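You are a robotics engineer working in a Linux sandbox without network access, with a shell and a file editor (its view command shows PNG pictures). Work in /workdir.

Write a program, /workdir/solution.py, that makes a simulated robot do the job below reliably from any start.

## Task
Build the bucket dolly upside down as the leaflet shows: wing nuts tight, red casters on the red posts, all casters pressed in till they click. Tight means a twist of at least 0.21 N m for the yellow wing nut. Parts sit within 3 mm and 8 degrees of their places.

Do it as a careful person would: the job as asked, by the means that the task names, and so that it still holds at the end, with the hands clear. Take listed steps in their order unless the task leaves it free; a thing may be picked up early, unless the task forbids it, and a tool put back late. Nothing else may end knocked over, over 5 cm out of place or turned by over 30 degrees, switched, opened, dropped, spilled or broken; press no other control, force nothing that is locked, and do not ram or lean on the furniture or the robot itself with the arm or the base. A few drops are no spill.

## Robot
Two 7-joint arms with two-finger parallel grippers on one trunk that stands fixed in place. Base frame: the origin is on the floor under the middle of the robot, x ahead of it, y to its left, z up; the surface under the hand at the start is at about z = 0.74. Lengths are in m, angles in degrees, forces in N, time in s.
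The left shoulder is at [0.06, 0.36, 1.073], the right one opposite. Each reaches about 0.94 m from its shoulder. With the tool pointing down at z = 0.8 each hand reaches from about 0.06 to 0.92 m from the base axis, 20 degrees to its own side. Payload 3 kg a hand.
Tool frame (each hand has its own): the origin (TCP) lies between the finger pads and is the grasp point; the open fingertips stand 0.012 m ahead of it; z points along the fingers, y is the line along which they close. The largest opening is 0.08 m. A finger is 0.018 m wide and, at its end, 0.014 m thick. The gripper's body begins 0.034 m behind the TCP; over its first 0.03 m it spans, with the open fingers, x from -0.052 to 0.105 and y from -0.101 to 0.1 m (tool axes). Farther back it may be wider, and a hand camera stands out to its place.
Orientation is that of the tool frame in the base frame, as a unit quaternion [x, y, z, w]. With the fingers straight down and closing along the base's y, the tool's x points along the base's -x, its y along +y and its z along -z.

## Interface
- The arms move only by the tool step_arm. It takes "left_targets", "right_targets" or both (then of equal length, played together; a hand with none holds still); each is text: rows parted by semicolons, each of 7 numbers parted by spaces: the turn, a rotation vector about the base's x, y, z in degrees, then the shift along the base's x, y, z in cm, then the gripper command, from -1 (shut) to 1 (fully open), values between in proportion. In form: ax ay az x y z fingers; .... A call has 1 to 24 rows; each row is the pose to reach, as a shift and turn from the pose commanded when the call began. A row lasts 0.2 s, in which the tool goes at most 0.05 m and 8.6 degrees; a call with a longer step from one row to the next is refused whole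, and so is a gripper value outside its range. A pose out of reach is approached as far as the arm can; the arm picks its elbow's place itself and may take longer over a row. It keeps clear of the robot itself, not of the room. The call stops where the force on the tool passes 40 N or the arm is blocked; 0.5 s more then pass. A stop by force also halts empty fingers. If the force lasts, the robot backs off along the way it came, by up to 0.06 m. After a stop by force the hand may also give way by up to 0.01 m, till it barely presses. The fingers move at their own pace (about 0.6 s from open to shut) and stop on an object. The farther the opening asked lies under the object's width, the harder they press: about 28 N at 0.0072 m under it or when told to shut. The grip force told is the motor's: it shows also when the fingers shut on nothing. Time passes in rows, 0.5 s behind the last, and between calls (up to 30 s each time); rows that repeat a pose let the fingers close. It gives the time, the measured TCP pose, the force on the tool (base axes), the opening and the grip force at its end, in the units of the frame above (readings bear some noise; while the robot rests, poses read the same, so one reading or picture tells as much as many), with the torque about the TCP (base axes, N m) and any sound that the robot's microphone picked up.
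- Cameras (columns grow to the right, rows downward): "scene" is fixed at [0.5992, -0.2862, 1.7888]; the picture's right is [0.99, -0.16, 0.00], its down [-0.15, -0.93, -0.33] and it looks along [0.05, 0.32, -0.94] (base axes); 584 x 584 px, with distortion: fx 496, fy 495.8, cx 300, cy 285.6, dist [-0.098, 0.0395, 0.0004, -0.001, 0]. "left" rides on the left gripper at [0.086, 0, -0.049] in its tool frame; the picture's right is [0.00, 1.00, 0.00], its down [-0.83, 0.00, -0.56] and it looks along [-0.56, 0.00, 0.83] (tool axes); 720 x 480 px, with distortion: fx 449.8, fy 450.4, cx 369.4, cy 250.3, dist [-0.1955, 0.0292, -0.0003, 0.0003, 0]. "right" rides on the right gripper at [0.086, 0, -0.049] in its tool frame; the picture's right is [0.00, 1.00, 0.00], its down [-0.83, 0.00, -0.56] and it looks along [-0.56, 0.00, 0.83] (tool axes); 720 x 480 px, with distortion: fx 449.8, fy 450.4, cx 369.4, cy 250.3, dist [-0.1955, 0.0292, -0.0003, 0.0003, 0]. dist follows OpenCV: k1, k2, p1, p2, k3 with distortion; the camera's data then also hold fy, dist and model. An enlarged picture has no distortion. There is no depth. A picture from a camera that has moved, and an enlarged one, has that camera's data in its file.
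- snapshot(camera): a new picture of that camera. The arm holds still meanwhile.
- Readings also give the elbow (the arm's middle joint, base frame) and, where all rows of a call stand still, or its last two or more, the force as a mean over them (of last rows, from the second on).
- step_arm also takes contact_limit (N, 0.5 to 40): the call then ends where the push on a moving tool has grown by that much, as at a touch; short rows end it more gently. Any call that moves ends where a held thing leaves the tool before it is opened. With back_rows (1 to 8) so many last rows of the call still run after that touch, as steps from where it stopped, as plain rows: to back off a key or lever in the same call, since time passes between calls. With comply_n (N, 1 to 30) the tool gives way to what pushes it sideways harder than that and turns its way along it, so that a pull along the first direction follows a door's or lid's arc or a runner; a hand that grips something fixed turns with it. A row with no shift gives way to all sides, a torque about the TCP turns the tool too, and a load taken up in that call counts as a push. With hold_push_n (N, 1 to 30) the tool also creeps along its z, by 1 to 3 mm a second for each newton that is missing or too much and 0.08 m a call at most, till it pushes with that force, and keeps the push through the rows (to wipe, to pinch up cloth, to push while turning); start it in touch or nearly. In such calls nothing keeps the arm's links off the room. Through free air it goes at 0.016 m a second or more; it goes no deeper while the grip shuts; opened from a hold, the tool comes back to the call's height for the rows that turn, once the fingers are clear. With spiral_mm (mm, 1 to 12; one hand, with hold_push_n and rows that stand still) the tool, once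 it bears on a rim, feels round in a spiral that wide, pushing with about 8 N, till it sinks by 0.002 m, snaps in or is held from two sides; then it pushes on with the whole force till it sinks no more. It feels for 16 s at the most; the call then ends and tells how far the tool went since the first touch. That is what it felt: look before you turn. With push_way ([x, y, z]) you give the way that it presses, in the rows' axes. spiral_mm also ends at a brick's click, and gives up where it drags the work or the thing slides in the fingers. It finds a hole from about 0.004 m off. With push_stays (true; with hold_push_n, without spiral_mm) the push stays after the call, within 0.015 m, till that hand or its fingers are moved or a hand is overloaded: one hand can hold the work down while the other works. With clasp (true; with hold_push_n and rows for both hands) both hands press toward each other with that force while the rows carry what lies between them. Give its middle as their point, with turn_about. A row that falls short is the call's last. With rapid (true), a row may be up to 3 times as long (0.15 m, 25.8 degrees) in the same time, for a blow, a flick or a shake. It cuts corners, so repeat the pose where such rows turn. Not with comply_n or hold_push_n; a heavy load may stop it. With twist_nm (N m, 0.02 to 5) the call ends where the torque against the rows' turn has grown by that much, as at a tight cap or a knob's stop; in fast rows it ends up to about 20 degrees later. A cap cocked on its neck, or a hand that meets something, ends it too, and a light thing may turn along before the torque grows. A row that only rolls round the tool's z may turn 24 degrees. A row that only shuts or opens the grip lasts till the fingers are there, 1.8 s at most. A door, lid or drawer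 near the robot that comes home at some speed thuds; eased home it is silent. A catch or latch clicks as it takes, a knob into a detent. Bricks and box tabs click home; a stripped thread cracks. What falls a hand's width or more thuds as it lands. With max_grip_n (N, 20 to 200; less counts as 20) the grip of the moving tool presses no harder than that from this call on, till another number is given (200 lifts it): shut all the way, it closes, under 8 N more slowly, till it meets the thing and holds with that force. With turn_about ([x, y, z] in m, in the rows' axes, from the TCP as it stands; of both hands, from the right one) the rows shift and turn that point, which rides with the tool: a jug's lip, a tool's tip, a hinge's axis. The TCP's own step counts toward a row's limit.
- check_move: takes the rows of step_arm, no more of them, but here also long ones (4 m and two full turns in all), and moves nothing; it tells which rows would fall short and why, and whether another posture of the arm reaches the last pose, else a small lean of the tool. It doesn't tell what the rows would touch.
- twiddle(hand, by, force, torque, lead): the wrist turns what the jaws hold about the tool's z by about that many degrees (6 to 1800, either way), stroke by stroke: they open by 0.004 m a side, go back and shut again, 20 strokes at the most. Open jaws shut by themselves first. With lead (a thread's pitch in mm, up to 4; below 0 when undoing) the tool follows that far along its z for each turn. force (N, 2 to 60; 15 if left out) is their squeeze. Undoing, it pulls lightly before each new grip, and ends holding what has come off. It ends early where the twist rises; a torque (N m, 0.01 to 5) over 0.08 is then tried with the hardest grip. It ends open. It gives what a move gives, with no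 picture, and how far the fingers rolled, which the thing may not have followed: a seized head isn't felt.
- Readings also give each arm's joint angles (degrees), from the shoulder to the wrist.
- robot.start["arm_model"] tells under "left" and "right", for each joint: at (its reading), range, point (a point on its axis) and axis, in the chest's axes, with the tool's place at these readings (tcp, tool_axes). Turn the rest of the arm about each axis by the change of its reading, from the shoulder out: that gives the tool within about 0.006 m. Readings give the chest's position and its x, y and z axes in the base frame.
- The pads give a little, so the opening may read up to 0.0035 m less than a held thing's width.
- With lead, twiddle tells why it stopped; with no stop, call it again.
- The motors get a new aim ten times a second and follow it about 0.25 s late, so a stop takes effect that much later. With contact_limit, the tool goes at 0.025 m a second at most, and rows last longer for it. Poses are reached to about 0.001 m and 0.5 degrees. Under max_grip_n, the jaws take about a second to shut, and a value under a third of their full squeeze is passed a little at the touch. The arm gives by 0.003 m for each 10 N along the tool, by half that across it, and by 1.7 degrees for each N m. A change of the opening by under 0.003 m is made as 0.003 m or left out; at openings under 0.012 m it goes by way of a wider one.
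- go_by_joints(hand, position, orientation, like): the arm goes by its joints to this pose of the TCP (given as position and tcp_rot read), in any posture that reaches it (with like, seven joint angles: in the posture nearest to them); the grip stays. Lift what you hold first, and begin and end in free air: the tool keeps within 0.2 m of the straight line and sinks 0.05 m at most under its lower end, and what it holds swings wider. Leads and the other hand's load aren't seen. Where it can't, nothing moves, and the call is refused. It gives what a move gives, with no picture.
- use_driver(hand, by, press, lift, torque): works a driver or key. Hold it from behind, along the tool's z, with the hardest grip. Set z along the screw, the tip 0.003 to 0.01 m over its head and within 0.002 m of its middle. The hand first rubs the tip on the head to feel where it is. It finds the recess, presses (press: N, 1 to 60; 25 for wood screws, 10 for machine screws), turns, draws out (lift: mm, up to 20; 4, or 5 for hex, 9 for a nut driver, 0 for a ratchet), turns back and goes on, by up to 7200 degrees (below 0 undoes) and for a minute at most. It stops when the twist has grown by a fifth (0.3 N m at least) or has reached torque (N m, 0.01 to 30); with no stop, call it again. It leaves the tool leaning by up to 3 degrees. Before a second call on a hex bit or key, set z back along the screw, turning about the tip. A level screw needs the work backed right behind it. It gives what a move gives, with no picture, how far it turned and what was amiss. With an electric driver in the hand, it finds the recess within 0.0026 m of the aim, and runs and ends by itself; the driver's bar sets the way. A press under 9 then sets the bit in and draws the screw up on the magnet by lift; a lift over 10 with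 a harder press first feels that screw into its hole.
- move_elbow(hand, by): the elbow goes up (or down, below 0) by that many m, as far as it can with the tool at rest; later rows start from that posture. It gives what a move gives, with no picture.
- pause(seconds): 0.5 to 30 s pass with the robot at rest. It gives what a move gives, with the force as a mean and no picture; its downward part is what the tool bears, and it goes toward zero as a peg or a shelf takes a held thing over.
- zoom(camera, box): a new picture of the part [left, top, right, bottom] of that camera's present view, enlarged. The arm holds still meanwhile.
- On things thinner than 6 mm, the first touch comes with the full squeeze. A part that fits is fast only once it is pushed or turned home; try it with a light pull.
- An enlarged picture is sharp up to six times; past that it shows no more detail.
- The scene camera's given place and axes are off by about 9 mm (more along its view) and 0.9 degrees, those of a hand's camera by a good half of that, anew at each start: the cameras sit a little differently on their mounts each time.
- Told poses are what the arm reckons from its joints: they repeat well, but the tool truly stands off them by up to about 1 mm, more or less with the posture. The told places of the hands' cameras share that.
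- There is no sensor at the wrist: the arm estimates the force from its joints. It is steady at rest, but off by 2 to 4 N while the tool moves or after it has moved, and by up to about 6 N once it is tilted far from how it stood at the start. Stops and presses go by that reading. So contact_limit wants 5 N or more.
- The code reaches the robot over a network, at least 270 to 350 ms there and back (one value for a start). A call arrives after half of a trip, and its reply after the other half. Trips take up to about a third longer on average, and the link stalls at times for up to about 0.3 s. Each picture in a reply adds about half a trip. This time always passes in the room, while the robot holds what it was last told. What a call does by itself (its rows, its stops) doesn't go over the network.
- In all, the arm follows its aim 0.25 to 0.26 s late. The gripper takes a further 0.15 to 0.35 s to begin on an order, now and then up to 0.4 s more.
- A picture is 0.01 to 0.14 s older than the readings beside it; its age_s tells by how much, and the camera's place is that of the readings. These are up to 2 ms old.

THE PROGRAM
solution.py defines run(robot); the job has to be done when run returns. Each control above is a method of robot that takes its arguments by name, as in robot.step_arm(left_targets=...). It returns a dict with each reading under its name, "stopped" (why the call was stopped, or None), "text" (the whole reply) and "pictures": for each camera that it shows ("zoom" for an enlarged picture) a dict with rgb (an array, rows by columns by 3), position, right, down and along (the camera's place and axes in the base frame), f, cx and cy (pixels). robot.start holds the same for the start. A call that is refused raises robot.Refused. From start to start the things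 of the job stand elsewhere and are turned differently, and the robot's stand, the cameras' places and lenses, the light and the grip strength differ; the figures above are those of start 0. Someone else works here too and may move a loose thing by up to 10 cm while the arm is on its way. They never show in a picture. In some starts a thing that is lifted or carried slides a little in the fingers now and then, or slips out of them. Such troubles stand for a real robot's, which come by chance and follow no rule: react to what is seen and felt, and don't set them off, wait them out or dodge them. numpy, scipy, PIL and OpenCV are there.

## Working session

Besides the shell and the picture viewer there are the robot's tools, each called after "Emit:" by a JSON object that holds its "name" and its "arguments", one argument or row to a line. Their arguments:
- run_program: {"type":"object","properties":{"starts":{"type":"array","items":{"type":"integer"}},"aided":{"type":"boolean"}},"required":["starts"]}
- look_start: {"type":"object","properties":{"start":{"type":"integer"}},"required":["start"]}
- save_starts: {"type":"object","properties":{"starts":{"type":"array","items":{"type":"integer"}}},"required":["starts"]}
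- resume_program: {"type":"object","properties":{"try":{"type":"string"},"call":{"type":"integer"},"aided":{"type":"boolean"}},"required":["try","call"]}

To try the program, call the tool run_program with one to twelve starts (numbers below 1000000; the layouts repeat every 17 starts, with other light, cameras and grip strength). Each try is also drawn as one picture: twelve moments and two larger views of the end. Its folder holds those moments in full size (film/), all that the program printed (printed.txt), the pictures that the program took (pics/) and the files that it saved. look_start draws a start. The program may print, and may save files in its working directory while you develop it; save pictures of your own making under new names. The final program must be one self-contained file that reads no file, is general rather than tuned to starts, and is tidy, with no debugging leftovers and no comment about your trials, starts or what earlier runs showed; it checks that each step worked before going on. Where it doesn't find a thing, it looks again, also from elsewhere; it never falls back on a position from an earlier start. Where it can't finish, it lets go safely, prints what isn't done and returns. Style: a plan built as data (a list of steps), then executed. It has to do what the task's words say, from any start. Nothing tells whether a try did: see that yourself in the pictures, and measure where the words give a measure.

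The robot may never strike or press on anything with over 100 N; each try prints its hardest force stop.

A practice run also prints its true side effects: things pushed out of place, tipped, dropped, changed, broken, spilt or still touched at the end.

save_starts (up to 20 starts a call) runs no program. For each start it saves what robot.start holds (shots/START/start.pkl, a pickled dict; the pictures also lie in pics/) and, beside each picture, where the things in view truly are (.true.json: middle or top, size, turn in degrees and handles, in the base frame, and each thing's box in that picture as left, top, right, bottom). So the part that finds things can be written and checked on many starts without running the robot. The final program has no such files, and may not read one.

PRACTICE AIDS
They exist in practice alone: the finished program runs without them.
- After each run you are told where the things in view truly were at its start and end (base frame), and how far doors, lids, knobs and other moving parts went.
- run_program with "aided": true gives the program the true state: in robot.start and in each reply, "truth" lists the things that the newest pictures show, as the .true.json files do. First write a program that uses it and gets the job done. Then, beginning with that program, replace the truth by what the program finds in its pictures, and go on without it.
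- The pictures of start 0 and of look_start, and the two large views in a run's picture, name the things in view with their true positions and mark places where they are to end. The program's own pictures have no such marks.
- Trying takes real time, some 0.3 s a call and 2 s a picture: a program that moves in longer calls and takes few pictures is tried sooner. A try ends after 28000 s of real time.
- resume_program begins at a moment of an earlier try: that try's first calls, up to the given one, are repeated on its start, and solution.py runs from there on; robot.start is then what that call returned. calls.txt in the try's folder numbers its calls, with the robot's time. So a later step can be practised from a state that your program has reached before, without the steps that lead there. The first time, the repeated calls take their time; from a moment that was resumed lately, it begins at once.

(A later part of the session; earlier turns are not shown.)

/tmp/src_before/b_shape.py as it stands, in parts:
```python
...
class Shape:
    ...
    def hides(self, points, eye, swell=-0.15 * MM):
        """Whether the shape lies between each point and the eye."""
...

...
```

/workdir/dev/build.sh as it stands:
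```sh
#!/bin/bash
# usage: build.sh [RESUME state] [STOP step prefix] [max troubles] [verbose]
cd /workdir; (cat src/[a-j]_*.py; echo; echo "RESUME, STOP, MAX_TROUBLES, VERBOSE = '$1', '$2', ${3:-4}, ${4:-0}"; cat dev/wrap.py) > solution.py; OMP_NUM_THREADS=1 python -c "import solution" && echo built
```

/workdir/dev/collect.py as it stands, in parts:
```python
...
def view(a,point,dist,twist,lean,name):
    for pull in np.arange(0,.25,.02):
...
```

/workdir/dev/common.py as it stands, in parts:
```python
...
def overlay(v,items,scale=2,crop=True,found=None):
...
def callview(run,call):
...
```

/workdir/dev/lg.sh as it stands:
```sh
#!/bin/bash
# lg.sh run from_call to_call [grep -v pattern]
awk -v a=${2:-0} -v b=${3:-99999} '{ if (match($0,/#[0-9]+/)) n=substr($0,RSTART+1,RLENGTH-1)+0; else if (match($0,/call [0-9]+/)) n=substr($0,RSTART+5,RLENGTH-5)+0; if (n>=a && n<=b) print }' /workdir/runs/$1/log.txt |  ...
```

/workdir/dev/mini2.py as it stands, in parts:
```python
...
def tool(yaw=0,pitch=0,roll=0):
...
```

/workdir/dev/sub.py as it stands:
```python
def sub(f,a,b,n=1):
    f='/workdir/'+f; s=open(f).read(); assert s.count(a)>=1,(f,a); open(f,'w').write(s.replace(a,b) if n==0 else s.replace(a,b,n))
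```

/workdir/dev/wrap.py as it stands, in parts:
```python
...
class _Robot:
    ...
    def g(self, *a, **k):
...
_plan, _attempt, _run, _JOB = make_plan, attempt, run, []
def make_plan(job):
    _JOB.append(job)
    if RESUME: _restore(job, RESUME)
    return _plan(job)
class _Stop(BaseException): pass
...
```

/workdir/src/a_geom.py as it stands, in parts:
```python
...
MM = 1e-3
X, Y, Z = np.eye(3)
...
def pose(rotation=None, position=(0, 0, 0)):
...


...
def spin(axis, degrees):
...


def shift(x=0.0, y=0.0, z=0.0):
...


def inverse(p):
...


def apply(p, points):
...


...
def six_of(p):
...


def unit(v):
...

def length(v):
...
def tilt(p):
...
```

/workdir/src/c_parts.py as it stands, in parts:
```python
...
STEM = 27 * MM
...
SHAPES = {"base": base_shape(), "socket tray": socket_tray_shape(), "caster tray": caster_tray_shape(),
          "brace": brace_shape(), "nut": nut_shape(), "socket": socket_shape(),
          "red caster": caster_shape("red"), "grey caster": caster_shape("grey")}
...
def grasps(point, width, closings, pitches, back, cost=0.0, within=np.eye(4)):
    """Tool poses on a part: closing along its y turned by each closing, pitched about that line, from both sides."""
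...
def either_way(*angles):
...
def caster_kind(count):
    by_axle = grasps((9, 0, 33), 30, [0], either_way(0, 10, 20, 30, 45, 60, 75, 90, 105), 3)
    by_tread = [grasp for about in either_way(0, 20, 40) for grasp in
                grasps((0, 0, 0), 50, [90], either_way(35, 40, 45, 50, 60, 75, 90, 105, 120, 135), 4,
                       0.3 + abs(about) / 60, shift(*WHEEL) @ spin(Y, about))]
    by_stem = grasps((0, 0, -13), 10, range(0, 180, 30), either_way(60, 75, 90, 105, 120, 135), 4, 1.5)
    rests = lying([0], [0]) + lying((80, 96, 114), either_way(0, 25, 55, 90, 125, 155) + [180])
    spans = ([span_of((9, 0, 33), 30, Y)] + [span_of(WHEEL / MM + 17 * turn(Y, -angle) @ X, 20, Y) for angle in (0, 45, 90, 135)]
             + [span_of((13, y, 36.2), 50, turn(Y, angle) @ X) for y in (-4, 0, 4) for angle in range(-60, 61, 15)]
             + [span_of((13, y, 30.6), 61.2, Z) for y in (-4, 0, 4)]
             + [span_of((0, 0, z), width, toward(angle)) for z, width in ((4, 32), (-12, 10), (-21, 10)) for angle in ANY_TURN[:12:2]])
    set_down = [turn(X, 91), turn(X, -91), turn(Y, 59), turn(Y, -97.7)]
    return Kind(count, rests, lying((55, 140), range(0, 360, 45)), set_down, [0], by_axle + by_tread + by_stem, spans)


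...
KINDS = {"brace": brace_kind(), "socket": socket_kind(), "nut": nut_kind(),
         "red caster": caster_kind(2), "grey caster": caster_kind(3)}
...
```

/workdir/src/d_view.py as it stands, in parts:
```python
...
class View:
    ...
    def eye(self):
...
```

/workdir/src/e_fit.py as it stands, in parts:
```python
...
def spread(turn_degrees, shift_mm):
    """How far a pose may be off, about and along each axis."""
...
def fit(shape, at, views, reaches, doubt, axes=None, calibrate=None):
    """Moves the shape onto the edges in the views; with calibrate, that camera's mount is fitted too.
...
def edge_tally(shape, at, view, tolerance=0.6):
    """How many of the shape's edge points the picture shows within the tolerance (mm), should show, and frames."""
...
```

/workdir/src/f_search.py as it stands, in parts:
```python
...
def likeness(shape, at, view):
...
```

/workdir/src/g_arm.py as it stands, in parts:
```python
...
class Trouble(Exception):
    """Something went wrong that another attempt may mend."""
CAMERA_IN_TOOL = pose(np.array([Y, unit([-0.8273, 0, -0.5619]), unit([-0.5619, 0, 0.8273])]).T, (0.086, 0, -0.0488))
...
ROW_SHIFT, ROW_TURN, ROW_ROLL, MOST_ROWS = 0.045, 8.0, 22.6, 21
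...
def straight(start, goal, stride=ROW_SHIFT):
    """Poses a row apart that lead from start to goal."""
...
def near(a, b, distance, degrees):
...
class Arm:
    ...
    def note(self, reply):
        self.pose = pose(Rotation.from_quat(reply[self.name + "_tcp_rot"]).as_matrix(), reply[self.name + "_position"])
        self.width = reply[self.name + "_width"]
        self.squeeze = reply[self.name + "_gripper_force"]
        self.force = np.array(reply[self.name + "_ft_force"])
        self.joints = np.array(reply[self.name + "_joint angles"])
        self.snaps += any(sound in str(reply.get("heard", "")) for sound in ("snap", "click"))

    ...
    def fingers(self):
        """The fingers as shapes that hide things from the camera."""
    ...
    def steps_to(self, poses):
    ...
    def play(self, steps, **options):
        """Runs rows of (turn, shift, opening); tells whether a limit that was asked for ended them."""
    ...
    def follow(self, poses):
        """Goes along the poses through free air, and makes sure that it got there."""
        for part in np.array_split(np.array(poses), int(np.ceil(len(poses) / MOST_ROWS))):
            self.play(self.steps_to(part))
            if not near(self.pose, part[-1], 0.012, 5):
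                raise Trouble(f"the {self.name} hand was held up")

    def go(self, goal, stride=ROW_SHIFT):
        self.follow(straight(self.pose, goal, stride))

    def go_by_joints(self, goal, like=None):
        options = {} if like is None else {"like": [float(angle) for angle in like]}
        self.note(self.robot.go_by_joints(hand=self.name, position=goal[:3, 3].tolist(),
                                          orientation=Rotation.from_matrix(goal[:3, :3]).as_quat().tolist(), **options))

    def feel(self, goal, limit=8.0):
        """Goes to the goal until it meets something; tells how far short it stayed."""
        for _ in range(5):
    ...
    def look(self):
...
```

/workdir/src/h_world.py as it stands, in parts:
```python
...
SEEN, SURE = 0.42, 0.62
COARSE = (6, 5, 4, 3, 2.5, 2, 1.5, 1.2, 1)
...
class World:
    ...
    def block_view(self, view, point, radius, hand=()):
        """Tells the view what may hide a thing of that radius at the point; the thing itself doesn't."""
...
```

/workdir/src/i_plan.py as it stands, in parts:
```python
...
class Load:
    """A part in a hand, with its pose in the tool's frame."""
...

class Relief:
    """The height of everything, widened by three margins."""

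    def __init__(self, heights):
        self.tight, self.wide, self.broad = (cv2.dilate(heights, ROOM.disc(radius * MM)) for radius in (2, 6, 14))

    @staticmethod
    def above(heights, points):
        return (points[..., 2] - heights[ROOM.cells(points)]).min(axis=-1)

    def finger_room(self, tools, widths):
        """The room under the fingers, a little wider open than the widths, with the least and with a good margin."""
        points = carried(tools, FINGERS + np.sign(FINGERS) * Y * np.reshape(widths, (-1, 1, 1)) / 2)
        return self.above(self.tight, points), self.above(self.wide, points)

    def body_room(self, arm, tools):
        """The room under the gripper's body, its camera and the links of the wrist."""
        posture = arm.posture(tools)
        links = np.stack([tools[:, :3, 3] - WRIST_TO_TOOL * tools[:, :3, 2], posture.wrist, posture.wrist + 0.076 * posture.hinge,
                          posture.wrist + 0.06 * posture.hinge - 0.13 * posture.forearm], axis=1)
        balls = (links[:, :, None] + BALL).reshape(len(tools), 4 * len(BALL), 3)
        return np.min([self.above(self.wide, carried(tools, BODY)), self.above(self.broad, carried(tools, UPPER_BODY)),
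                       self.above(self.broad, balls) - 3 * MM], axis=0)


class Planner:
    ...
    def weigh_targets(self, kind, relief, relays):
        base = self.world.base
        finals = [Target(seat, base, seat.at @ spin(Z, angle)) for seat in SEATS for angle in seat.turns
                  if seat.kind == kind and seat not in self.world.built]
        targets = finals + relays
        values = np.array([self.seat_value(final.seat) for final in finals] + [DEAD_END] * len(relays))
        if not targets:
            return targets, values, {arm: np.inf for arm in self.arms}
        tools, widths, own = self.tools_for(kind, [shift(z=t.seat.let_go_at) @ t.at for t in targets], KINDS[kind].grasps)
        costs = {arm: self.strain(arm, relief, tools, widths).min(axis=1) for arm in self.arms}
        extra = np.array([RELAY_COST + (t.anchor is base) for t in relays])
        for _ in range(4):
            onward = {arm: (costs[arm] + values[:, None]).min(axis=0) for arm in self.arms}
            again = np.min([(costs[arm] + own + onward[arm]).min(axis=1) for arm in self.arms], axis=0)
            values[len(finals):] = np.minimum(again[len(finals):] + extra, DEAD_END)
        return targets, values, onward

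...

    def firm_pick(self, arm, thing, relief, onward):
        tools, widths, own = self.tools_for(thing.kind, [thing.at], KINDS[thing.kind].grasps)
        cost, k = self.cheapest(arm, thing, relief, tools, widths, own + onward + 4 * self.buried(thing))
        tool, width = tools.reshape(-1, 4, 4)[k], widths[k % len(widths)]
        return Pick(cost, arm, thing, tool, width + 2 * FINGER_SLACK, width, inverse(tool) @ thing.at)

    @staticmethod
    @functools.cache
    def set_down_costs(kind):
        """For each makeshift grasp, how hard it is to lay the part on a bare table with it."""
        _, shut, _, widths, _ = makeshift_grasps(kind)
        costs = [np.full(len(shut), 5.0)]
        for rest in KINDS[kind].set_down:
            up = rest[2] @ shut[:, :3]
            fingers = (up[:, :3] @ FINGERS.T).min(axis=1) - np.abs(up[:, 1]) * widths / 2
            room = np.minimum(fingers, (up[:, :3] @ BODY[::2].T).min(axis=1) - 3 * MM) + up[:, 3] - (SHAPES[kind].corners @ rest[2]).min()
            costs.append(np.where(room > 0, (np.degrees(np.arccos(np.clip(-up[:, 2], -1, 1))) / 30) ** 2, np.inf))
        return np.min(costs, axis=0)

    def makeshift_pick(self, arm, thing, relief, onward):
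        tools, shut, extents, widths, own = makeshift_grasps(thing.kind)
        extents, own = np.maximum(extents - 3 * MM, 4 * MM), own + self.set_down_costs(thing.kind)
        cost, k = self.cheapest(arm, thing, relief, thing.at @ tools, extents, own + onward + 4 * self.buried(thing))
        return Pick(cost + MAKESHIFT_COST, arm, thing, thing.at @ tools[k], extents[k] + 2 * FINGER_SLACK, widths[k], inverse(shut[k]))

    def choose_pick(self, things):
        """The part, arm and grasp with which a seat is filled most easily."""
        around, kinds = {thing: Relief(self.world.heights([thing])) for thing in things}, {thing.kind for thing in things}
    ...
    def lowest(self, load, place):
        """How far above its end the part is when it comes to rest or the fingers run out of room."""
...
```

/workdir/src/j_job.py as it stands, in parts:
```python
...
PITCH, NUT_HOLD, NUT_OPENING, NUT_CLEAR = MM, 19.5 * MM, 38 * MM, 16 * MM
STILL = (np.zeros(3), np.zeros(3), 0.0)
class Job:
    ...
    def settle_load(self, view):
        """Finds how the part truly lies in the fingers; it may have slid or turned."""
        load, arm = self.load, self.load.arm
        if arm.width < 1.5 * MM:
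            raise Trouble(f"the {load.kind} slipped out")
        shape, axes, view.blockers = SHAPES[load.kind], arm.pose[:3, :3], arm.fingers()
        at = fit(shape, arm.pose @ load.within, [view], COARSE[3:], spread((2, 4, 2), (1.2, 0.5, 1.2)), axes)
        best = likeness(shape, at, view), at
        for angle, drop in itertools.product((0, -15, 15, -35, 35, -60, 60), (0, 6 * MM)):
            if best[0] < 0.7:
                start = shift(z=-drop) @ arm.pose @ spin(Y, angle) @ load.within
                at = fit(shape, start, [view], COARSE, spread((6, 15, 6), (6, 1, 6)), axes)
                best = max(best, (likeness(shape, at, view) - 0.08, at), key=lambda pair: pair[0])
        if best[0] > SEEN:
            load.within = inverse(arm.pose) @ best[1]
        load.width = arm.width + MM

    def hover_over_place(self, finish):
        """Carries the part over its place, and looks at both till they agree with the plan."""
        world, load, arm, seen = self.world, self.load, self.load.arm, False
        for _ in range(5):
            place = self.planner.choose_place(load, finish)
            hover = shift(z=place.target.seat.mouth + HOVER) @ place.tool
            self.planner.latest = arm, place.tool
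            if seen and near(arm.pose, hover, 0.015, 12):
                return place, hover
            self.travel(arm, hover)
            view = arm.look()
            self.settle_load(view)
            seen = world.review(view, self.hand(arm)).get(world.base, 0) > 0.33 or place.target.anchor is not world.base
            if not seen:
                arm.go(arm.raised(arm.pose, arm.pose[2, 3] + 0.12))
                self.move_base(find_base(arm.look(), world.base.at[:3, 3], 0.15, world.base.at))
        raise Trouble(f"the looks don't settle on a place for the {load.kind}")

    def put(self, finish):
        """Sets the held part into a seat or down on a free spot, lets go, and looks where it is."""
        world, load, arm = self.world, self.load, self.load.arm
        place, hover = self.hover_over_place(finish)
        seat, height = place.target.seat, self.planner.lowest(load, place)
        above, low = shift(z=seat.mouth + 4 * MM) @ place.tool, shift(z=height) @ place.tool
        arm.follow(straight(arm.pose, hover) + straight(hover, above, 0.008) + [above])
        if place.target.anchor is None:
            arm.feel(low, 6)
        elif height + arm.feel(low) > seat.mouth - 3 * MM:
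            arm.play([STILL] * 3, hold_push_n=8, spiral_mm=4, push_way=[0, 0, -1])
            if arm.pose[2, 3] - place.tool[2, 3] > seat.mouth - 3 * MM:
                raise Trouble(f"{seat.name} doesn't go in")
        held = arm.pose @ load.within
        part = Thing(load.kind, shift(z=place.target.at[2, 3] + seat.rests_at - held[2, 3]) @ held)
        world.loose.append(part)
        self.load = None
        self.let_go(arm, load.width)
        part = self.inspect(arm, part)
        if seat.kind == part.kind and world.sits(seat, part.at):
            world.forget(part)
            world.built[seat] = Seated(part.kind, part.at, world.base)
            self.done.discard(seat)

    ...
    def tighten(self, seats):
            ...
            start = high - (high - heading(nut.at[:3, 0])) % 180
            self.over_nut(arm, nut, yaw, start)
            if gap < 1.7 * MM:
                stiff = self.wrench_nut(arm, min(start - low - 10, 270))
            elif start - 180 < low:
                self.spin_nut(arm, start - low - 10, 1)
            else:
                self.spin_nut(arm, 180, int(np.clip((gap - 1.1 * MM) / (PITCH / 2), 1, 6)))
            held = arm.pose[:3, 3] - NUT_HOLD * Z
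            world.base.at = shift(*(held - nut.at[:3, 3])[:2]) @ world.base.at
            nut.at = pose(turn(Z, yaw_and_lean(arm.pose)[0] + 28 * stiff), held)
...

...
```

```bash
cd /workdir/dev; grep -n "def hides" -A22 ../src/b_shape.py; python - <<'E'
from sub import sub
# firm grasps
sub('src/i_plan.py','''class Relief:''','''@functools.cache
def firm_grasps(kind):
    """The kind's grasps in which the fingers meet only the faces meant; those that hide a caster's stem cost more."""
    shape, kept = SHAPES[kind], []
    for grasp in KINDS[kind].grasps:
        u, v, w = apply(inverse(grasp.at), shape.points).T
        if np.abs(v[(np.abs(u) < 11 * MM) & (w < 13.5 * MM)]).max() < grasp.width / 2 + MM:
            blind = kind.endswith("caster") and shape.hides(-(STEM + MM) * Z[None], (grasp.at @ CAMERA_IN_TOOL)[:3, 3]).any()
            kept.append(grasp._replace(cost=grasp.cost + 0.8 * blind))
    return kept


class Relief:''')
sub('src/i_plan.py','KINDS[kind].grasps)\n        costs','firm_grasps(kind))\n        costs')
sub('src/i_plan.py','KINDS[thing.kind].grasps','firm_grasps(thing.kind)')
sub('src/c_parts.py','for about in either_way(0, 20, 40)','for about in (-20, 0, 20, 40)')
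# follow
sub('src/g_arm.py','''        for part in np.array_split(np.array(poses), int(np.ceil(len(poses) / MOST_ROWS))):
            self.play(self.steps_to(part))
            if not near(self.pose, part[-1], 0.012, 5):
                raise Trouble(f"the {self.name} hand was held up")
''','''        for part in np.array_split(np.array(poses), int(np.ceil(len(poses) / MOST_ROWS))):
            rows = [row for a, b in zip([self.pose, *part], part) for row in ([b] if near(a, b, 0.0495, 8.5) else straight(a, b))]
            if len(rows) > MOST_ROWS + 3:
                self.follow(rows)
            else:
                self.play(self.steps_to(rows))
            if not near(self.pose, part[-1], 0.012, 5):
                raise Trouble(f"the {self.name} hand was held up")

    def home_in(self, goal):
        """Makes up for what the last move missed."""
        self.pose = self.measured
        if not near(self.pose, goal, 0.5 * MM, 0.5):
            self.go(goal)
''')
sub('src/g_arm.py','''        self.width = reply[''','''        self.measured = self.pose
        self.width = reply[''')
# settle_load
s=open('/workdir/src/j_job.py').read()
a=s.index("        shape, axes, view.blockers = SHAPES[load.kind]"); b=s.index("    def hover_over_place")
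s=s[:a]+'''        shape, axes, view.blockers = SHAPES[load.kind], arm.pose[:3, :3], arm.fingers()

        def evidence(at):
            met, due, _ = edge_tally(shape, at, view)
            return met - 0.35 * due

        at = fit(shape, arm.pose @ load.within, [view], COARSE[3:], spread((1.5, 2.5, 1.5), (1.2, 0.5, 1.2)), axes)
        options = [(evidence(at) + 0.012 * len(shape.points), at)]
        for angle, drop in itertools.product((0, -10, 10, -22, 22, -38, 38, -60, 60), (0, 6 * MM)):
            start = shift(z=-drop) @ arm.pose @ spin(Y, angle) @ load.within
            at = fit(shape, start, [view], COARSE, spread((4, 5, 4), (6, 1, 6)), axes)
            options.append((evidence(at) - abs(angle) / 30, at))
        at = max(options, key=lambda pair: pair[0])[1]
        if likeness(shape, at, view) > SEEN:
            load.within = inverse(arm.pose) @ at
        load.width = arm.width + MM

'''+s[b:]
open('/workdir/src/j_job.py','w').write(s)
E
cat > t17.py <<'E'
from common import *
print({k:len(s.points) for k,s in SHAPES.items()}); print([(round(g.cost,1)) for g in firm_grasps('red caster')[:34]])
class A: pass
def test(run,call,kind,within,width):
    v=callview(run,call); arm=A(); arm.pose=v.told@inverse(CAMERA_IN_TOOL); arm.width=width; arm.fingers=lambda:Arm.fingers(arm)
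    ims=[]
    for off in (np.eye(4),spin(Y,12),spin(Y,-12),shift(.004,0,.003),spin(Y,-25)@shift(0,0,-.003)):
        j=A(); j.load=Load(arm,kind,off@within,width); t=time.time(); Job.settle_load(j,v); d=six_of(j.load.within@inverse(within))
        print(call,kind,np.degrees(d[:3]).round(1),(d[3:]*1e3).round(1),round(likeness(SHAPES[kind],arm.pose@j.load.within,v),2),round(time.time()-t,1)); ims.append(overlay(v,[(SHAPES[kind],arm.pose@j.load.within)]))
    return ims
W=inverse(grasps((9,0,33),30,[0],[0],3)[0].at)
ims=test('019_start1',375,'red caster',W,.0304)[:1]+test('019_start1',362,'grey caster',W,.0304)[:1]
cv2.imwrite('v.png',np.hstack([cv2.resize(i,(int(i.shape[1]*500/i.shape[0]),500)) for i in ims]))
E
OMP_NUM_THREADS=1 python t17.py
```

```text
109:    def hides(self, points, eye, swell=-0.15 * MM):
110-        """Whether the shape lies between each point and the eye."""
111-        return (self.cast(points, eye - points, swell) < 1).any(axis=1)
112-
113-    def seen_edges(self, eye):
114-        """The edge points in sight, and for outline points the direction that leads off the shape."""
115-        look = eye - self.points
116-        left, right = np.sum(self.left * look, axis=1) > 0, np.sum(self.right * look, axis=1) > 0
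117-        index = np.flatnonzero((left != right) | (left & (self.sharp | self.rim)))
118-        lift = np.where(self.rim[index], 1.5 * MM, 0.0)[:, None] * self.left[index]
119-        index = index[~self.hides(self.points[index] + lift, eye)]
120-        return index, (left != right)[index, None] * unit(self.left[index] + self.right[index])
121-
122-    def sight(self, line):
123-        """A few edge and face points that show from afar along one of SIGHT_LINES."""
124-        if line not in self.sights:
125-            way = SIGHT_LINES[line]
126-            index = evenly(self.seen_edges(self.middle + way)[0], 72)
127-            frame = aligning(Z, way)
128-            flat = (self.corners - self.middle) @ frame
129-            lattice = itertools.product(*(np.linspace(flat[:, k].min(), flat[:, k].max(), 16)[1:-1] for k in (0, 1)), [1])
130-            origins = self.middle + np.array(list(lattice)) @ frame.T
131-            t = self.cast(origins, np.tile(-way, (len(origins), 1)))
{'base': 3870, 'socket tray': 1304, 'caster tray': 2024, 'brace': 1106, 'nut': 580, 'socket': 980, 'red caster': 1392, 'grey caster': 1392}
[np.float64(0.0), np.float64(0.0), np.float64(0.0), np.float64(0.0), np.float64(0.8), np.float64(0.8), np.float64(0.8), np.float64(0.8), np.float64(0.8), np.float64(0.8), np.float64(0.8), np.float64(0.8), np.float64(0.8), np.float64(0.8), np.float64(0.8), np.float64(0.8), np.float64(0.8), np.float64(0.0), np.float64(0.0), np.float64(0.0), np.float64(0.0), np.float64(0.8), np.float64(0.8), np.float64(0.8), np.float64(0.8), np.float64(0.8), np.float64(0.8), np.float64(0.8), np.float64(0.8), np.float64(0.8), np.float64(0.8), np.float64(0.8), np.float64(0.8), np.float64(0.8)]
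375 red caster [  0.2 -42.6  -0.2] [ 6.2 -0.1  5.5] 0.63 1.1
375 red caster [  0.1 -50.2  -0.2] [ 5.9 -0.1  5.9] 0.7 1.1
375 red caster [  0.2 -51.1  -0.2] [ 5.8 -0.1  5.9] 0.86 1.0
375 red caster [  0.2 -40.6  -0.2] [ 6.3 -0.1  5.5] 0.55 0.8
375 red caster [  0.1 -48.5  -0.2] [ 6.  -0.   5.8] 0.64 0.7
362 grey caster [ -0.  -60.4   0. ] [ 6.1 -0.   3.8] 0.87 0.8
362 grey caster [ -0.1 -49.8   0. ] [ 6.7 -0.   3.5] 0.9 0.8
362 grey caster [ -0.1 -50.    0. ] [ 6.8 -0.   3.4] 0.91 0.7
362 grey caster [ -0.2 -41.4   0.1] [ 7.2 -0.   3. ] 0.72 0.8
362 grey caster [ -0.2 -48.8   0. ] [ 6.8 -0.   3.4] 0.88 0.7
```

```bash
cd /workdir/dev; python - <<'E'
from sub import sub
sub('src/i_plan.py','''            blind = kind.endswith("caster") and shape.hides(-(STEM + MM) * Z[None], (grasp.at @ CAMERA_IN_TOOL)[:3, 3]).any()
''','''            eye = (grasp.at @ CAMERA_IN_TOOL)[:3, 3]
            blind = kind.endswith("caster") and shape.hides(np.array([6 * MM * unit(eye * (1, 1, 0)) - 0.02 * Z]), eye).any()
''')
E
sed -i 's/\[0\],\[0\],3)\[0\]/[0],[0],3)[1]/; s/\[(round(g.cost,1))/[float(round(g.cost,1))/' t17.py; OMP_NUM_THREADS=1 python t17.py
```

```text
{'base': 3870, 'socket tray': 1304, 'caster tray': 2024, 'brace': 1106, 'nut': 580, 'socket': 980, 'red caster': 1392, 'grey caster': 1392}
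[0.0, 0.0, 0.0, 0.0, 0.0, 0.0, 0.0, 0.0, 0.0, 0.0, 0.8, 0.8, 0.8, 0.8, 0.8, 0.8, 0.8, 0.0, 0.0, 0.0, 0.0, 0.0, 0.0, 0.0, 0.0, 0.0, 0.0, 0.8, 0.8, 0.8, 0.8, 0.8, 0.8, 0.8]
375 red caster [-0.  -0.4 -0.2] [-0.1 -0.   1.8] 0.66 0.8
375 red caster [ 0.3  3.2 -0.2] [-0.6  0.   3.1] 0.75 0.8
375 red caster [ 0.2  3.4 -0.2] [-0.5  0.   3.1] 0.75 0.7
375 red caster [ 0.2  3.2 -0.2] [-0.5  0.   3.1] 0.74 0.7
375 red caster [ 0.3  3.  -0.2] [-0.5  0.   3.1] 0.74 0.7
362 grey caster [-0.2  0.2 -0.1] [ 0.3 -0.   0.3] 0.86 0.8
362 grey caster [-0.2 11.9 -0.1] [ 0.4 -0.   0.9] 0.66 0.7
362 grey caster [ -0. -12.   0.] [ 0.3 -0.  -0.3] 0.87 0.7
362 grey caster [-0.2  0.3 -0.1] [0.4 0.  0.4] 0.88 0.7
362 grey caster [-0.2  0.1 -0.1] [ 0.3 -0.   0.4] 0.86 0.8
```

View /workdir/dev/v.png

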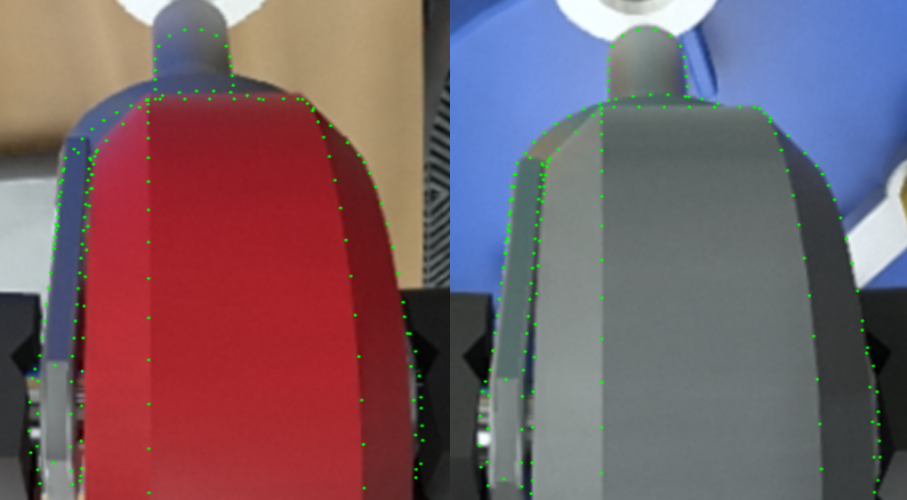

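```bash
cd /workdir/dev; python - <<'E'
from sub import sub
sub('src/j_job.py','evidence(at) + 0.012 * len(shape.points)','evidence(at) + 2.5')
E
OMP_NUM_THREADS=1 python t17.py | tail -10
```

```text
375 red caster [ 0.2  3.4 -0.2] [-0.5  0.   3.1] 0.75 0.7
375 red caster [ 0.3  3.2 -0.2] [-0.6  0.   3.1] 0.75 0.8
375 red caster [ 0.2  3.4 -0.2] [-0.5  0.   3.1] 0.75 0.7
375 red caster [ 0.2  3.2 -0.2] [-0.5  0.   3.1] 0.74 0.8
375 red caster [ 0.3  3.  -0.2] [-0.5  0.   3.1] 0.74 0.7
362 grey caster [-0.2  0.2 -0.1] [ 0.3 -0.   0.3] 0.86 0.9
362 grey caster [-0.2  0.4 -0.1] [0.3 0.  0.4] 0.88 1.1
362 grey caster [-0.2  0.2 -0.1] [ 0.3 -0.   0.5] 0.87 0.8
362 grey caster [-0.2  0.3 -0.1] [0.4 0.  0.4] 0.88 0.8
362 grey caster [-0.2  0.1 -0.1] [ 0.3 -0.   0.4] 0.86 0.7
```

```bash
cd /workdir/dev; python - <<'E'
from sub import sub
s=open('/workdir/src/j_job.py').read()
a=s.index("    def put(self, finish):"); b=s.index("        held = arm.pose @ load.within\n        part = Thing")
s=s[:a]+'''    def lower(self, place, hover):
        """Lowers the held part onto its spot or into its seat, and makes sure that it is in."""
        load, arm, seat = self.load, self.load.arm, place.target.seat
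        above, low = (shift(z=height) @ place.tool for height in (seat.mouth + 4 * MM, self.planner.lowest(load, place)))
        arm.follow(straight(arm.pose, hover) + straight(hover, above, 0.008) + [above])
        if place.target.anchor is None:
            arm.feel(low, 6)
            return
        arm.home_in(above)
        hindered, caster = arm.feel(low) > 2.5 * MM, load.kind.endswith("caster")

        def on_rim():
            return arm.pose[2, 3] - place.tool[2, 3] > seat.mouth - 3 * MM

        if on_rim() and (load.fumbles or not caster):
            arm.play([STILL] * 3, hold_push_n=8, spiral_mm=4, push_way=[0, 0, -1])
        if hindered and caster and not on_rim():
            self.settle_load(arm.look())
        local = inverse(place.target.at) @ arm.pose @ load.within
        if on_rim() or hindered and caster and (length(local[:2, 3]) > 4 * MM or tilt(local) > 7):
            raise Trouble(f"the {load.kind} doesn't go into its place")

    def put(self, finish):
        """Sets the held part into a seat or down on a free spot, lets go, and looks where it is."""
        world, load, arm = self.world, self.load, self.load.arm
        place, hover = self.hover_over_place(finish)
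        seat = place.target.seat
        self.lower(place, hover)
'''+s[b:]
open('/workdir/src/j_job.py','w').write(s)
sub('src/j_job.py','''        shape, axes, view.blockers = SHAPES[load.kind], arm.pose[:3, :3], arm.fingers()
''','''        shape, axes = SHAPES[load.kind], arm.pose[:3, :3]
        self.world.block_view(view, apply(arm.pose @ load.within, shape.core), shape.radius, arm.fingers())
''')
sub('src/j_job.py','''            held = arm.pose[:3, 3] - NUT_HOLD * Z
''','''            held = np.maximum(arm.pose[:3, 3] - NUT_HOLD * Z, (0, -1, (world.base.at @ seat.at)[2, 3]))
''')
sub('dev/wrap.py','''    return _plan(job)''','''    return [s for s in _plan(job) if not any(s.name.startswith(k) for k in SKIP)]''')
sub('dev/build.sh','''cat dev/wrap.py)''','''echo "SKIP = [k for k in '$SKIP'.split(',') if k]"; cat dev/wrap.py)''')
E
SKIP='lay the,set the,tighten' ./build.sh '' '' 4 0
```

```text
built
```

Emit:
{"name": "run_program", "arguments": {
  "starts": [8,5],
  "aided": true
}}

```text
start 8: the program ran to its end; ended at 820 s after 376 calls; force stops 0; side effects: none; picture: runs/020_start8/film.png
truly, at the start (base frame, m): dolly base middle [0.806, 0.065, 0.773], turned -88.0 degrees; three-armed brace middle [0.86, 0.346, 0.755], turned -1.0 degrees; white caster socket middle [0.65, 0.37, 0.76], turned -90.0 degrees; white caster socket middle [0.65, 0.32, 0.76], turned -90.0 degrees; white caster socket middle [0.65, 0.27, 0.76], turned -90.0 degrees; white caster socket middle [0.686, 0.425, 0.756], turned -113.0 degrees; white caster socket middle [0.762, 0.319, 0.76], turned 20.0 degrees; yellow wing nut middle [0.754, 0.392, 0.753], turned -167.0 degrees; yellow wing nut middle [0.741, 0.433, 0.749], turned -57.0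 degrees; yellow wing nut middle [0.755, 0.27, 0.753], turned 0.0 degrees; grey caster middle [0.652, -0.198, 0.791], turned -90.0 degrees; red caster middle [0.731, -0.212, 0.766], turned 111.0 degrees; grey caster middle [0.802, -0.267, 0.756], turned 57.0 degrees; grey caster middle [0.844, -0.198, 0.791], turned -90.0 degrees; red caster middle [0.851, -0.125, 0.759], turned -90.0 degrees; teal caster tray middle [0.78, -0.195, 0.757], turned -90.0 degrees
truly, at the end (base frame, m): dolly base middle [0.706, 0.105, 0.773], turned -88.0 degrees; three-armed brace middle [0.86, 0.346, 0.755], turned -1.0 degrees; white caster socket middle [0.587, 0.023, 0.798], turned -88.0 degrees; white caster socket middle [0.829, 0.109, 0.798], turned -110.0 degrees; white caster socket middle [0.74, -0.022, 0.798], turned 21.0 degrees; yellow wing nut middle [0.754, 0.392, 0.753], turned -167.0 degrees; yellow wing nut middle [0.741, 0.433, 0.749], turned -57.0 degrees; yellow wing nut middle [0.755, 0.27, 0.753], turned 0.0 degrees; grey caster middle [0.74, -0.033, 0.831], turned -88.0 degrees; red caster middle [0.592, 0.178, 0.831], turned -13.0 degrees; grey caster middle [0.741, 0.238, 0.831], turned 17.0 degrees; grey caster middle [0.819, 0.104, 0.831], turned -148.0 degrees; red caster middle [0.579, 0.014, 0.831], turned -133.0 degrees
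stand the casters in the sockets, red on red: the base isn't where it was
press the casters in till they click: caster 1 doesn't click
press the casters in till they click: caster 5 doesn't click
The dolly is built.

start 5: the program ran to its end; ended at 772 s after 298 calls; force stops 0; side effects: dolly caster2 is still touched; picture: runs/020_start5/film.png
truly, at the start (base frame, m): dolly base middle [0.727, -0.103, 0.773], turned -178.0 degrees; three-armed brace middle [0.807, 0.163, 0.755], turned -91.0 degrees; white caster socket middle [0.598, 0.219, 0.76], turned -91.0 degrees; white caster socket middle [0.753, 0.285, 0.756], turned -122.0 degrees; white caster socket middle [0.596, 0.119, 0.76], turned -91.0 degrees; white caster socket middle [0.669, 0.158, 0.76], turned -128.0 degrees; white caster socket middle [0.601, 0.263, 0.756], turned 96.0 degrees; yellow wing nut middle [0.703, 0.216, 0.753], turned -1.0 degrees; yellow wing nut middle [0.677, 0.287, 0.749], turned 36.0 degrees; yellow wing nut middle [0.701, 0.116, 0.753], turned -1.0 degrees; grey caster middle [0.602, -0.348, 0.791], turned -90.0 degrees; red caster middle [0.671, -0.428, 0.756], turned 84.0 degrees; grey caster middle [0.818, -0.412, 0.759], turned 59.0 degrees; grey caster middle [0.825, -0.336, 0.76], turned 165.0 degrees; red caster middle [0.904, -0.361, 0.759], turned 176.0 degrees; grey socket tray middle [0.727, 0.165, 0.748], turned -91.0 degrees
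truly, at the end (base frame, m): dolly base middle [0.684, -0.111, 0.773], turned -177.0 degrees; three-armed brace middle [0.807, 0.163, 0.755], turned -91.0 degrees; white caster socket middle [0.757, 0.015, 0.798], turned -87.0 degrees; white caster socket middle [0.691, -0.233, 0.798], turned -105.0 degrees; white caster socket middle [0.598, 0.006, 0.798], turned -91.0 degrees; white caster socket middle [0.814, -0.133, 0.798], turned -128.0 degrees; yellow wing nut middle [0.703, 0.216, 0.753], turned -1.0 degrees; yellow wing nut middle [0.677, 0.287, 0.749], turned 36.0 degrees; yellow wing nut middle [0.701, 0.116, 0.753], turned -1.0 degrees; grey caster middle [0.814, -0.144, 0.833], turned -87.0 degrees; red caster middle [0.587, 0.01, 0.858], turned 154.0 degrees; grey caster middle [0.693, -0.222, 0.831], turned 79.0 degrees; grey caster middle [0.567, -0.141, 0.833], turned 32.0 degrees; red caster middle [0.766, 0.021, 0.833], turned 34.0 degrees; grey socket tray middle [0.727, 0.165, 0.748], turned -91.0 degrees; teal caster tray middle [0.73, -0.345, 0.757], turned -90.0 degrees
stand the casters in the sockets, red on red: the base isn't where it was
stand the casters in the sockets, red on red: the base isn't where it was
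stand the casters in the sockets, red on red: stopped in row 9 (right hand): the arm was blocked (forearm on something outside); the commanded pose is now the measured one
stand the casters in the sockets, red on red: the base isn't where it was
stand the casters in the sockets, red on red: the red caster doesn't go into its place
```

```bash
cd /workdir; W=190 dev/lg.sh 020_start8 0 999 "review\|cl: 8.0}   p\|held q\|  seen" | awk '/== stand/{d=1} {if(d || /TROUBLE|REFUSED|STOP/) print}'
```

```text
== stand the casters in the sockets, red on red [call 111, t 262, real 644, cpu 71]
  pick grey caster c2.3 w30/39 l (0.651,-0.197,0.810) lean 10@-89 tw -8 bend 55 sl 15 part [651.3, -187.8, 774.5] yaw -90.0 tilt 0.4 [1s]
  pick grey caster c0.8 w30/39 l (0.652,-0.195,0.811) lean 10@-89 tw -8 bend 55 sl 16 part [652.3, -186.5, 775.2] yaw -89.7 tilt 0.2 [0s]
  grasped w 0.0303 f 41.0 joints [26.0, 72.0, 32.0, 50.0, -26.0, 58.0, -40.0]
  place caster 5 c1.7 l (0.739,-0.031,0.851) lean 10@-88 tw -21 bend 54 sl 41 t0 [0s]
  place caster 5 c1.0 l (0.739,-0.031,0.851) lean 10@-87 tw -21 bend 53 sl 42 t0 [0s]
  sits caster 5 True [0.1, 0.2, 1.9] yaw 0.1 tilt 0.1
== stand the casters in the sockets, red on red [call 125, t 291, real 715, cpu 79]
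  pick grey caster c5.4 w30/39 r (0.844,-0.199,0.810) lean 30@90 tw -56 bend 63 sl 14 part [844.2, -188.5, 774.3] yaw -89.5 tilt 0.2 [0s]
  pick grey caster c3.6 w30/39 r (0.845,-0.197,0.810) lean 30@90 tw -55 bend 63 sl 14 part [844.6, -186.5, 774.8] yaw -90.0 tilt 0.2 [0s]
  grasped w 0.0303 f 40.3 joints [6.0, 69.0, 1.0, 49.0, 33.0, 63.0, -100.0]
  place caster 1 c3.9 r (0.820,0.103,0.851) lean 30@32 tw 44 bend 35 sl 4 t0 [0s]
  place caster 1 c2.4 r (0.819,0.103,0.851) lean 31@31 tw 45 bend 33 sl 6 t0 [0s]
  sits caster 1 True [0.0, -0.4, 1.8] yaw -60.1 tilt 0.1
== stand the casters in the sockets, red on red [call 140, t 333, real 818, cpu 90]
  pick red caster c15.0 w50/56 r (0.748,-0.204,0.768) lean 5@11 tw 50 bend 34 sl 109 part [720.2, -229.4, 759.7] yaw 112.7 tilt 90.1 [15s]
  pick red caster c13.6 w50/56 r (0.748,-0.204,0.767) lean 5@9 tw 50 bend 34 sl 110 part [719.7, -229.8, 759.2] yaw 112.8 tilt 90.1 [2s]
  grasped w 0.0481 f 41.3 joints [35.0, 54.0, -26.0, 90.0, 33.0, 39.0, -13.0]
  place a free spot c12.0 r (0.601,-0.092,0.764) lean 4@161 tw -98 bend 33 sl 184 t91 [0s]
  place a free spot c10.7 r (0.602,-0.092,0.764) lean 4@161 tw -98 bend 33 sl 183 t91 [0s]
    #151 step r 1 {cl: 6}   p [0.6005, -0.0924, 0.7661] yaw 165.2 F [1.4, 0.2, -1.4] Tz -0.09 w 0.0481
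== stand the casters in the sockets, red on red [call 154, t 380, real 937, cpu 113]
  pick red caster c9.4 w50/59 l (0.598,-0.094,0.758) lean 40@20 tw -14 bend 39 sl 114 part [636.7, -79.5, 754.6] yaw -89.7 tilt 90.0 [4s]
  pick red caster c7.4 w50/59 l (0.597,-0.093,0.759) lean 40@20 tw -13 bend 39 sl 116 part [635.7, -78.9, 756.0] yaw -89.8 tilt 90.3 [0s]
  grasped w 0.0488 f 40.6 joints [-104.0, -59.0, 144.0, 97.0, -25.0, 22.0, -79.0]
  place caster 4 c6.1 l (0.600,0.022,0.853) lean 53@-119 tw -65 bend 68 sl 136 t0 [0s]
  TROUBLE the base isn't where it was
== get clear [call 167, t 420, real 1025, cpu 121]
== stand the casters in the sockets, red on red [call 169, t 423, real 1032, cpu 121]
  place caster 3 c6.2 l (0.594,0.180,0.853) lean 53@-119 tw -74 bend 74 sl 168 t0 [0s]
  place caster 3 c5.4 l (0.596,0.181,0.853) lean 53@-119 tw -74 bend 75 sl 165 t0 [0s]
  sits caster 3 True [-0.3, -0.1, 1.8] yaw 74.1 tilt 0.1
== stand the casters in the sockets, red on red [call 177, t 437, real 1079, cpu 128]
  pick grey caster c15.0 w50/56 r (0.820,-0.277,0.764) lean 6@64 tw 92 bend 47 sl 45 part [782.7, -268.5, 754.7] yaw 58.6 tilt 95.3 [4s]
  pick grey caster c14.0 w50/56 r (0.820,-0.277,0.767) lean 5@130 tw 96 bend 59 sl 25 part [782.5, -267.3, 755.2] yaw 57.1 tilt 90.2 [1s]
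  grasped w 0.0481 f 40.8 joints [5.0, 67.0, 1.0, 57.0, 4.0, 59.0, 51.0]
  place a free spot c12.8 r (0.632,-0.286,0.767) lean 6@107 tw 116 bend 28 sl 216 t91 [0s]
  place a free spot c11.5 r (0.631,-0.284,0.766) lean 6@104 tw 115 bend 28 sl 217 t91 [0s]
    #189 step r 1 {cl: 6}   p [0.6312, -0.2856, 0.768] yaw -75.0 F [0.6, 1.7, -2.2] Tz 0.17 w 0.0481
== stand the casters in the sockets, red on red [call 192, t 477, real 1187, cpu 136]
  pick grey caster c11.7 w50/59 r (0.630,-0.285,0.759) lean 0@134 tw 132 bend 25 sl 220 part [600.8, -260.3, 755.0] yaw 30.2 tilt 90.4 [4s]
  pick grey caster c11.6 w50/59 r (0.631,-0.285,0.759) lean 0@167 tw 132 bend 25 sl 220 part [601.2, -260.5, 754.8] yaw 30.2 tilt 90.1 [0s]
  grasped w 0.0488 f 40.3 joints [14.0, 36.0, -6.0, 119.0, 9.0, 26.0, 81.0]
  place a free spot c11.7 r (0.601,-0.092,0.760) lean 1@-0 tw -88 bend 27 sl 196 t91 [0s]
  place a free spot c10.4 r (0.601,-0.092,0.759) lean 1@35 tw -89 bend 27 sl 196 t91 [0s]
    #203 step r 1 {cl: 6}   p [0.6014, -0.0919, 0.7607] yaw 160.1 F [1.6, -0.4, -1.0] Tz 0.01 w 0.0488
== stand the casters in the sockets, red on red [call 206, t 508, real 1276, cpu 144]
  pick grey caster c9.8 w50/59 l (0.600,-0.093,0.758) lean 30@19 tw -27 bend 33 sl 116 part [638.5, -79.0, 755.0] yaw -90.1 tilt 90.4 [3s]
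  pick grey caster c7.2 w50/59 l (0.598,-0.092,0.759) lean 40@20 tw -15 bend 38 sl 116 part [636.6, -78.4, 755.6] yaw -90.0 tilt 89.7 [0s]
  grasped w 0.0488 f 41.1 joints [35.0, 52.0, 12.0, 92.0, -77.0, 44.0, -57.0]
  place caster 2 c6.1 l (0.742,0.242,0.853) lean 53@-89 tw -58 bend 65 sl 106 t0 [0s]
  place caster 2 c4.5 l (0.742,0.243,0.853) lean 52@-89 tw -58 bend 64 sl 107 t0 [0s]
  sits caster 2 True [0.0, -0.2, 1.9] yaw 105.1 tilt 0.2
== stand the casters in the sockets, red on red [call 225, t 558, real 1406, cpu 154]
  pick red caster c15.6 w50/56 r (0.832,-0.127,0.767) lean 16@-49 tw 69 bend 55 sl 12 part [868.3, -113.2, 756.0] yaw -86.0 tilt 89.5 [2s]
  pick red caster c13.9 w50/56 r (0.831,-0.125,0.766) lean 16@-51 tw 74 bend 56 sl 11 part [868.3, -114.5, 756.1] yaw -90.6 tilt 90.3 [1s]
  grasped w 0.0492 f 40.7 joints [19.0, 74.0, 2.0, 46.0, -21.0, 56.0, 30.0]
  place a free spot c12.1 r (0.782,-0.302,0.763) lean 11@-30 tw 90 bend 31 sl 102 t91 [0s]
  place a free spot c10.8 r (0.782,-0.302,0.763) lean 11@-30 tw 91 bend 30 sl 102 t91 [0s]
    #237 step r 1 {cl: 6}   p [0.7818, -0.3022, 0.7652] yaw -30.5 F [0.8, 0.7, -1.6] Tz -0.14 w 0.0492
== stand the casters in the sockets, red on red [call 240, t 594, real 1499, cpu 159]
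  pick red caster c8.4 w50/59 r (0.781,-0.301,0.758) lean 30@-30 tw -50 bend 18 sl 120 part [820.9, -309.4, 754.7] yaw -120.1 tilt 90.5 [2s]
  pick red caster c7.6 w50/59 r (0.781,-0.302,0.759) lean 30@-31 tw -50 bend 18 sl 120 part [821.0, -309.6, 755.2] yaw -120.2 tilt 90.2 [0s]
  grasped w 0.0492 f 40.8 joints [-3.0, 52.0, 8.0, 92.0, -70.0, 23.0, -87.0]
  place caster 4 c7.4 r (0.579,0.012,0.853) lean 60@137 tw -94 bend 86 sl 87 t0 [0s]
  place caster 4 c6.1 r (0.580,0.010,0.853) lean 61@137 tw -95 bend 87 sl 84 t0 [0s]
  sits caster 4 True [0.4, 0.8, 1.3] yaw -44.1 tilt 0.3
== press the casters in till they click [call 255, t 626, real 1600, cpu 165]
  pick grey caster c1.7 w0/0 l (0.821,0.107,0.891) lean 8@45 tw 113 bend 65 sl 17 part [827.1, 108.8, 816.3] yaw -148.5 tilt 0.1 [0s]
  pick grey caster c0.4 w0/0 l (0.822,0.108,0.892) lean 8@45 tw 113 bend 65 sl 17 part [827.5, 109.8, 817.4] yaw -148.2 tilt 0.2 [0s]
  TROUBLE caster 1 doesn't click
== get clear [call 273, t 660, real 1704, cpu 168]
== find the parts [call 275, t 662, real 1711, cpu 168]
== press the casters in till they click [call 280, t 666, real 1740, cpu 175]
  pick grey caster c1.9 w0/0 l (0.820,0.096,0.891) lean 8@-60 tw 0 bend 60 sl 24 part [827.3, 109.2, 816.7] yaw -148.2 tilt 0.4 [0s]
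  pick grey caster c0.1 w0/0 l (0.820,0.097,0.891) lean 8@-60 tw 0 bend 60 sl 24 part [827.2, 109.6, 816.8] yaw -148.2 tilt 0.3 [0s]
    #293 step l 1 {}  snap p [0.8213, 0.0963, 0.8887] yaw -59.9 F [-7.9, 2.2, 20.8] Tz 0.13 w 0.0
== press the casters in till they click [call 295, t 698, real 1830, cpu 178]
  pick grey caster c0.8 w0/0 l (0.746,0.233,0.891) lean 8@-60 tw -12 bend 44 sl 127 part [730.3, 235.2, 816.7] yaw 17.1 tilt 0.2 [0s]
  pick grey caster c0.1 w0/0 l (0.746,0.232,0.891) lean 8@-60 tw -12 bend 44 sl 127 part [729.5, 234.5, 816.5] yaw 16.8 tilt 0.2 [0s]
    #307 step l 1 {}  snap p [0.7476, 0.2312, 0.8886] yaw -60.0 F [-6.1, -0.3, 20.7] Tz 0.03 w 0.0
== press the casters in till they click [call 309, t 719, real 1900, cpu 181]
  pick red caster c0.8 w0/0 l (0.596,0.171,0.891) lean 8@-60 tw -5 bend 30 sl 259 part [580.1, 180.7, 816.6] yaw -13.5 tilt 0.2 [0s]
  pick red caster c0.1 w0/0 l (0.597,0.172,0.891) lean 8@-60 tw -5 bend 30 sl 258 part [581.1, 181.8, 816.6] yaw -14.0 tilt 0.2 [0s]
    #320 step l 1 {}  snap p [0.5991, 0.1709, 0.8885] yaw -59.9 F [-3.5, -0.6, 18.8] Tz 0.25 w 0.0
== press the casters in till they click [call 322, t 737, real 1962, cpu 183]
  pick red caster c0.8 w0/0 l (0.580,0.008,0.891) lean 8@-60 tw 13 bend 33 sl 204 part [585.5, 23.4, 816.6] yaw -133.2 tilt 0.3 [0s]
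  pick red caster c0.1 w0/0 l (0.581,0.007,0.891) lean 8@-60 tw 13 bend 33 sl 203 part [585.9, 23.2, 816.5] yaw -133.0 tilt 0.3 [0s]
    #332 step l 1 {}  snap p [0.5816, 0.0059, 0.8889] yaw -59.8 F [-7.9, 1.7, 23.5] Tz 0.28 w 0.0
== press the casters in till they click [call 334, t 752, real 2018, cpu 184]
  pick grey caster c0.8 w0/0 l (0.742,-0.041,0.892) lean 8@-60 tw 12 bend 55 sl 41 part [738.1, -21.5, 817.4] yaw -88.0 tilt 0.3 [0s]
  pick grey caster c0.1 w0/0 l (0.743,-0.041,0.892) lean 8@-60 tw 12 bend 55 sl 40 part [738.9, -21.9, 817.3] yaw -88.0 tilt 0.3 [0s]
  TROUBLE caster 5 doesn't click
== get clear [call 349, t 771, real 2088, cpu 185]
== find the parts [call 351, t 775, real 2095, cpu 185]
== press the casters in till they click [call 356, t 780, real 2126, cpu 193]
  pick grey caster c1.5 w0/0 r (0.739,-0.034,0.890) lean 0@0 tw 116 bend 60 sl 53 part [739.0, -20.7, 816.5] yaw -88.1 tilt 0.4 [0s]
  pick grey caster c0.3 w0/0 r (0.739,-0.035,0.889) lean 0@0 tw 116 bend 60 sl 54 part [739.2, -21.9, 816.1] yaw -87.9 tilt 0.5 [0s]
    #369 step r 1 {}  snap p [0.7412, -0.0352, 0.8877] yaw -44.8 F [-4.7, -3.2, 21.5] Tz 0.07 w 0.0
== look the dolly over [call 371, t 811, real 2223, cpu 195]
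== take the hands away [call 376, t 816, real 2258, cpu 208]
end [call 376, t 816, real 2258, cpu 208]
```

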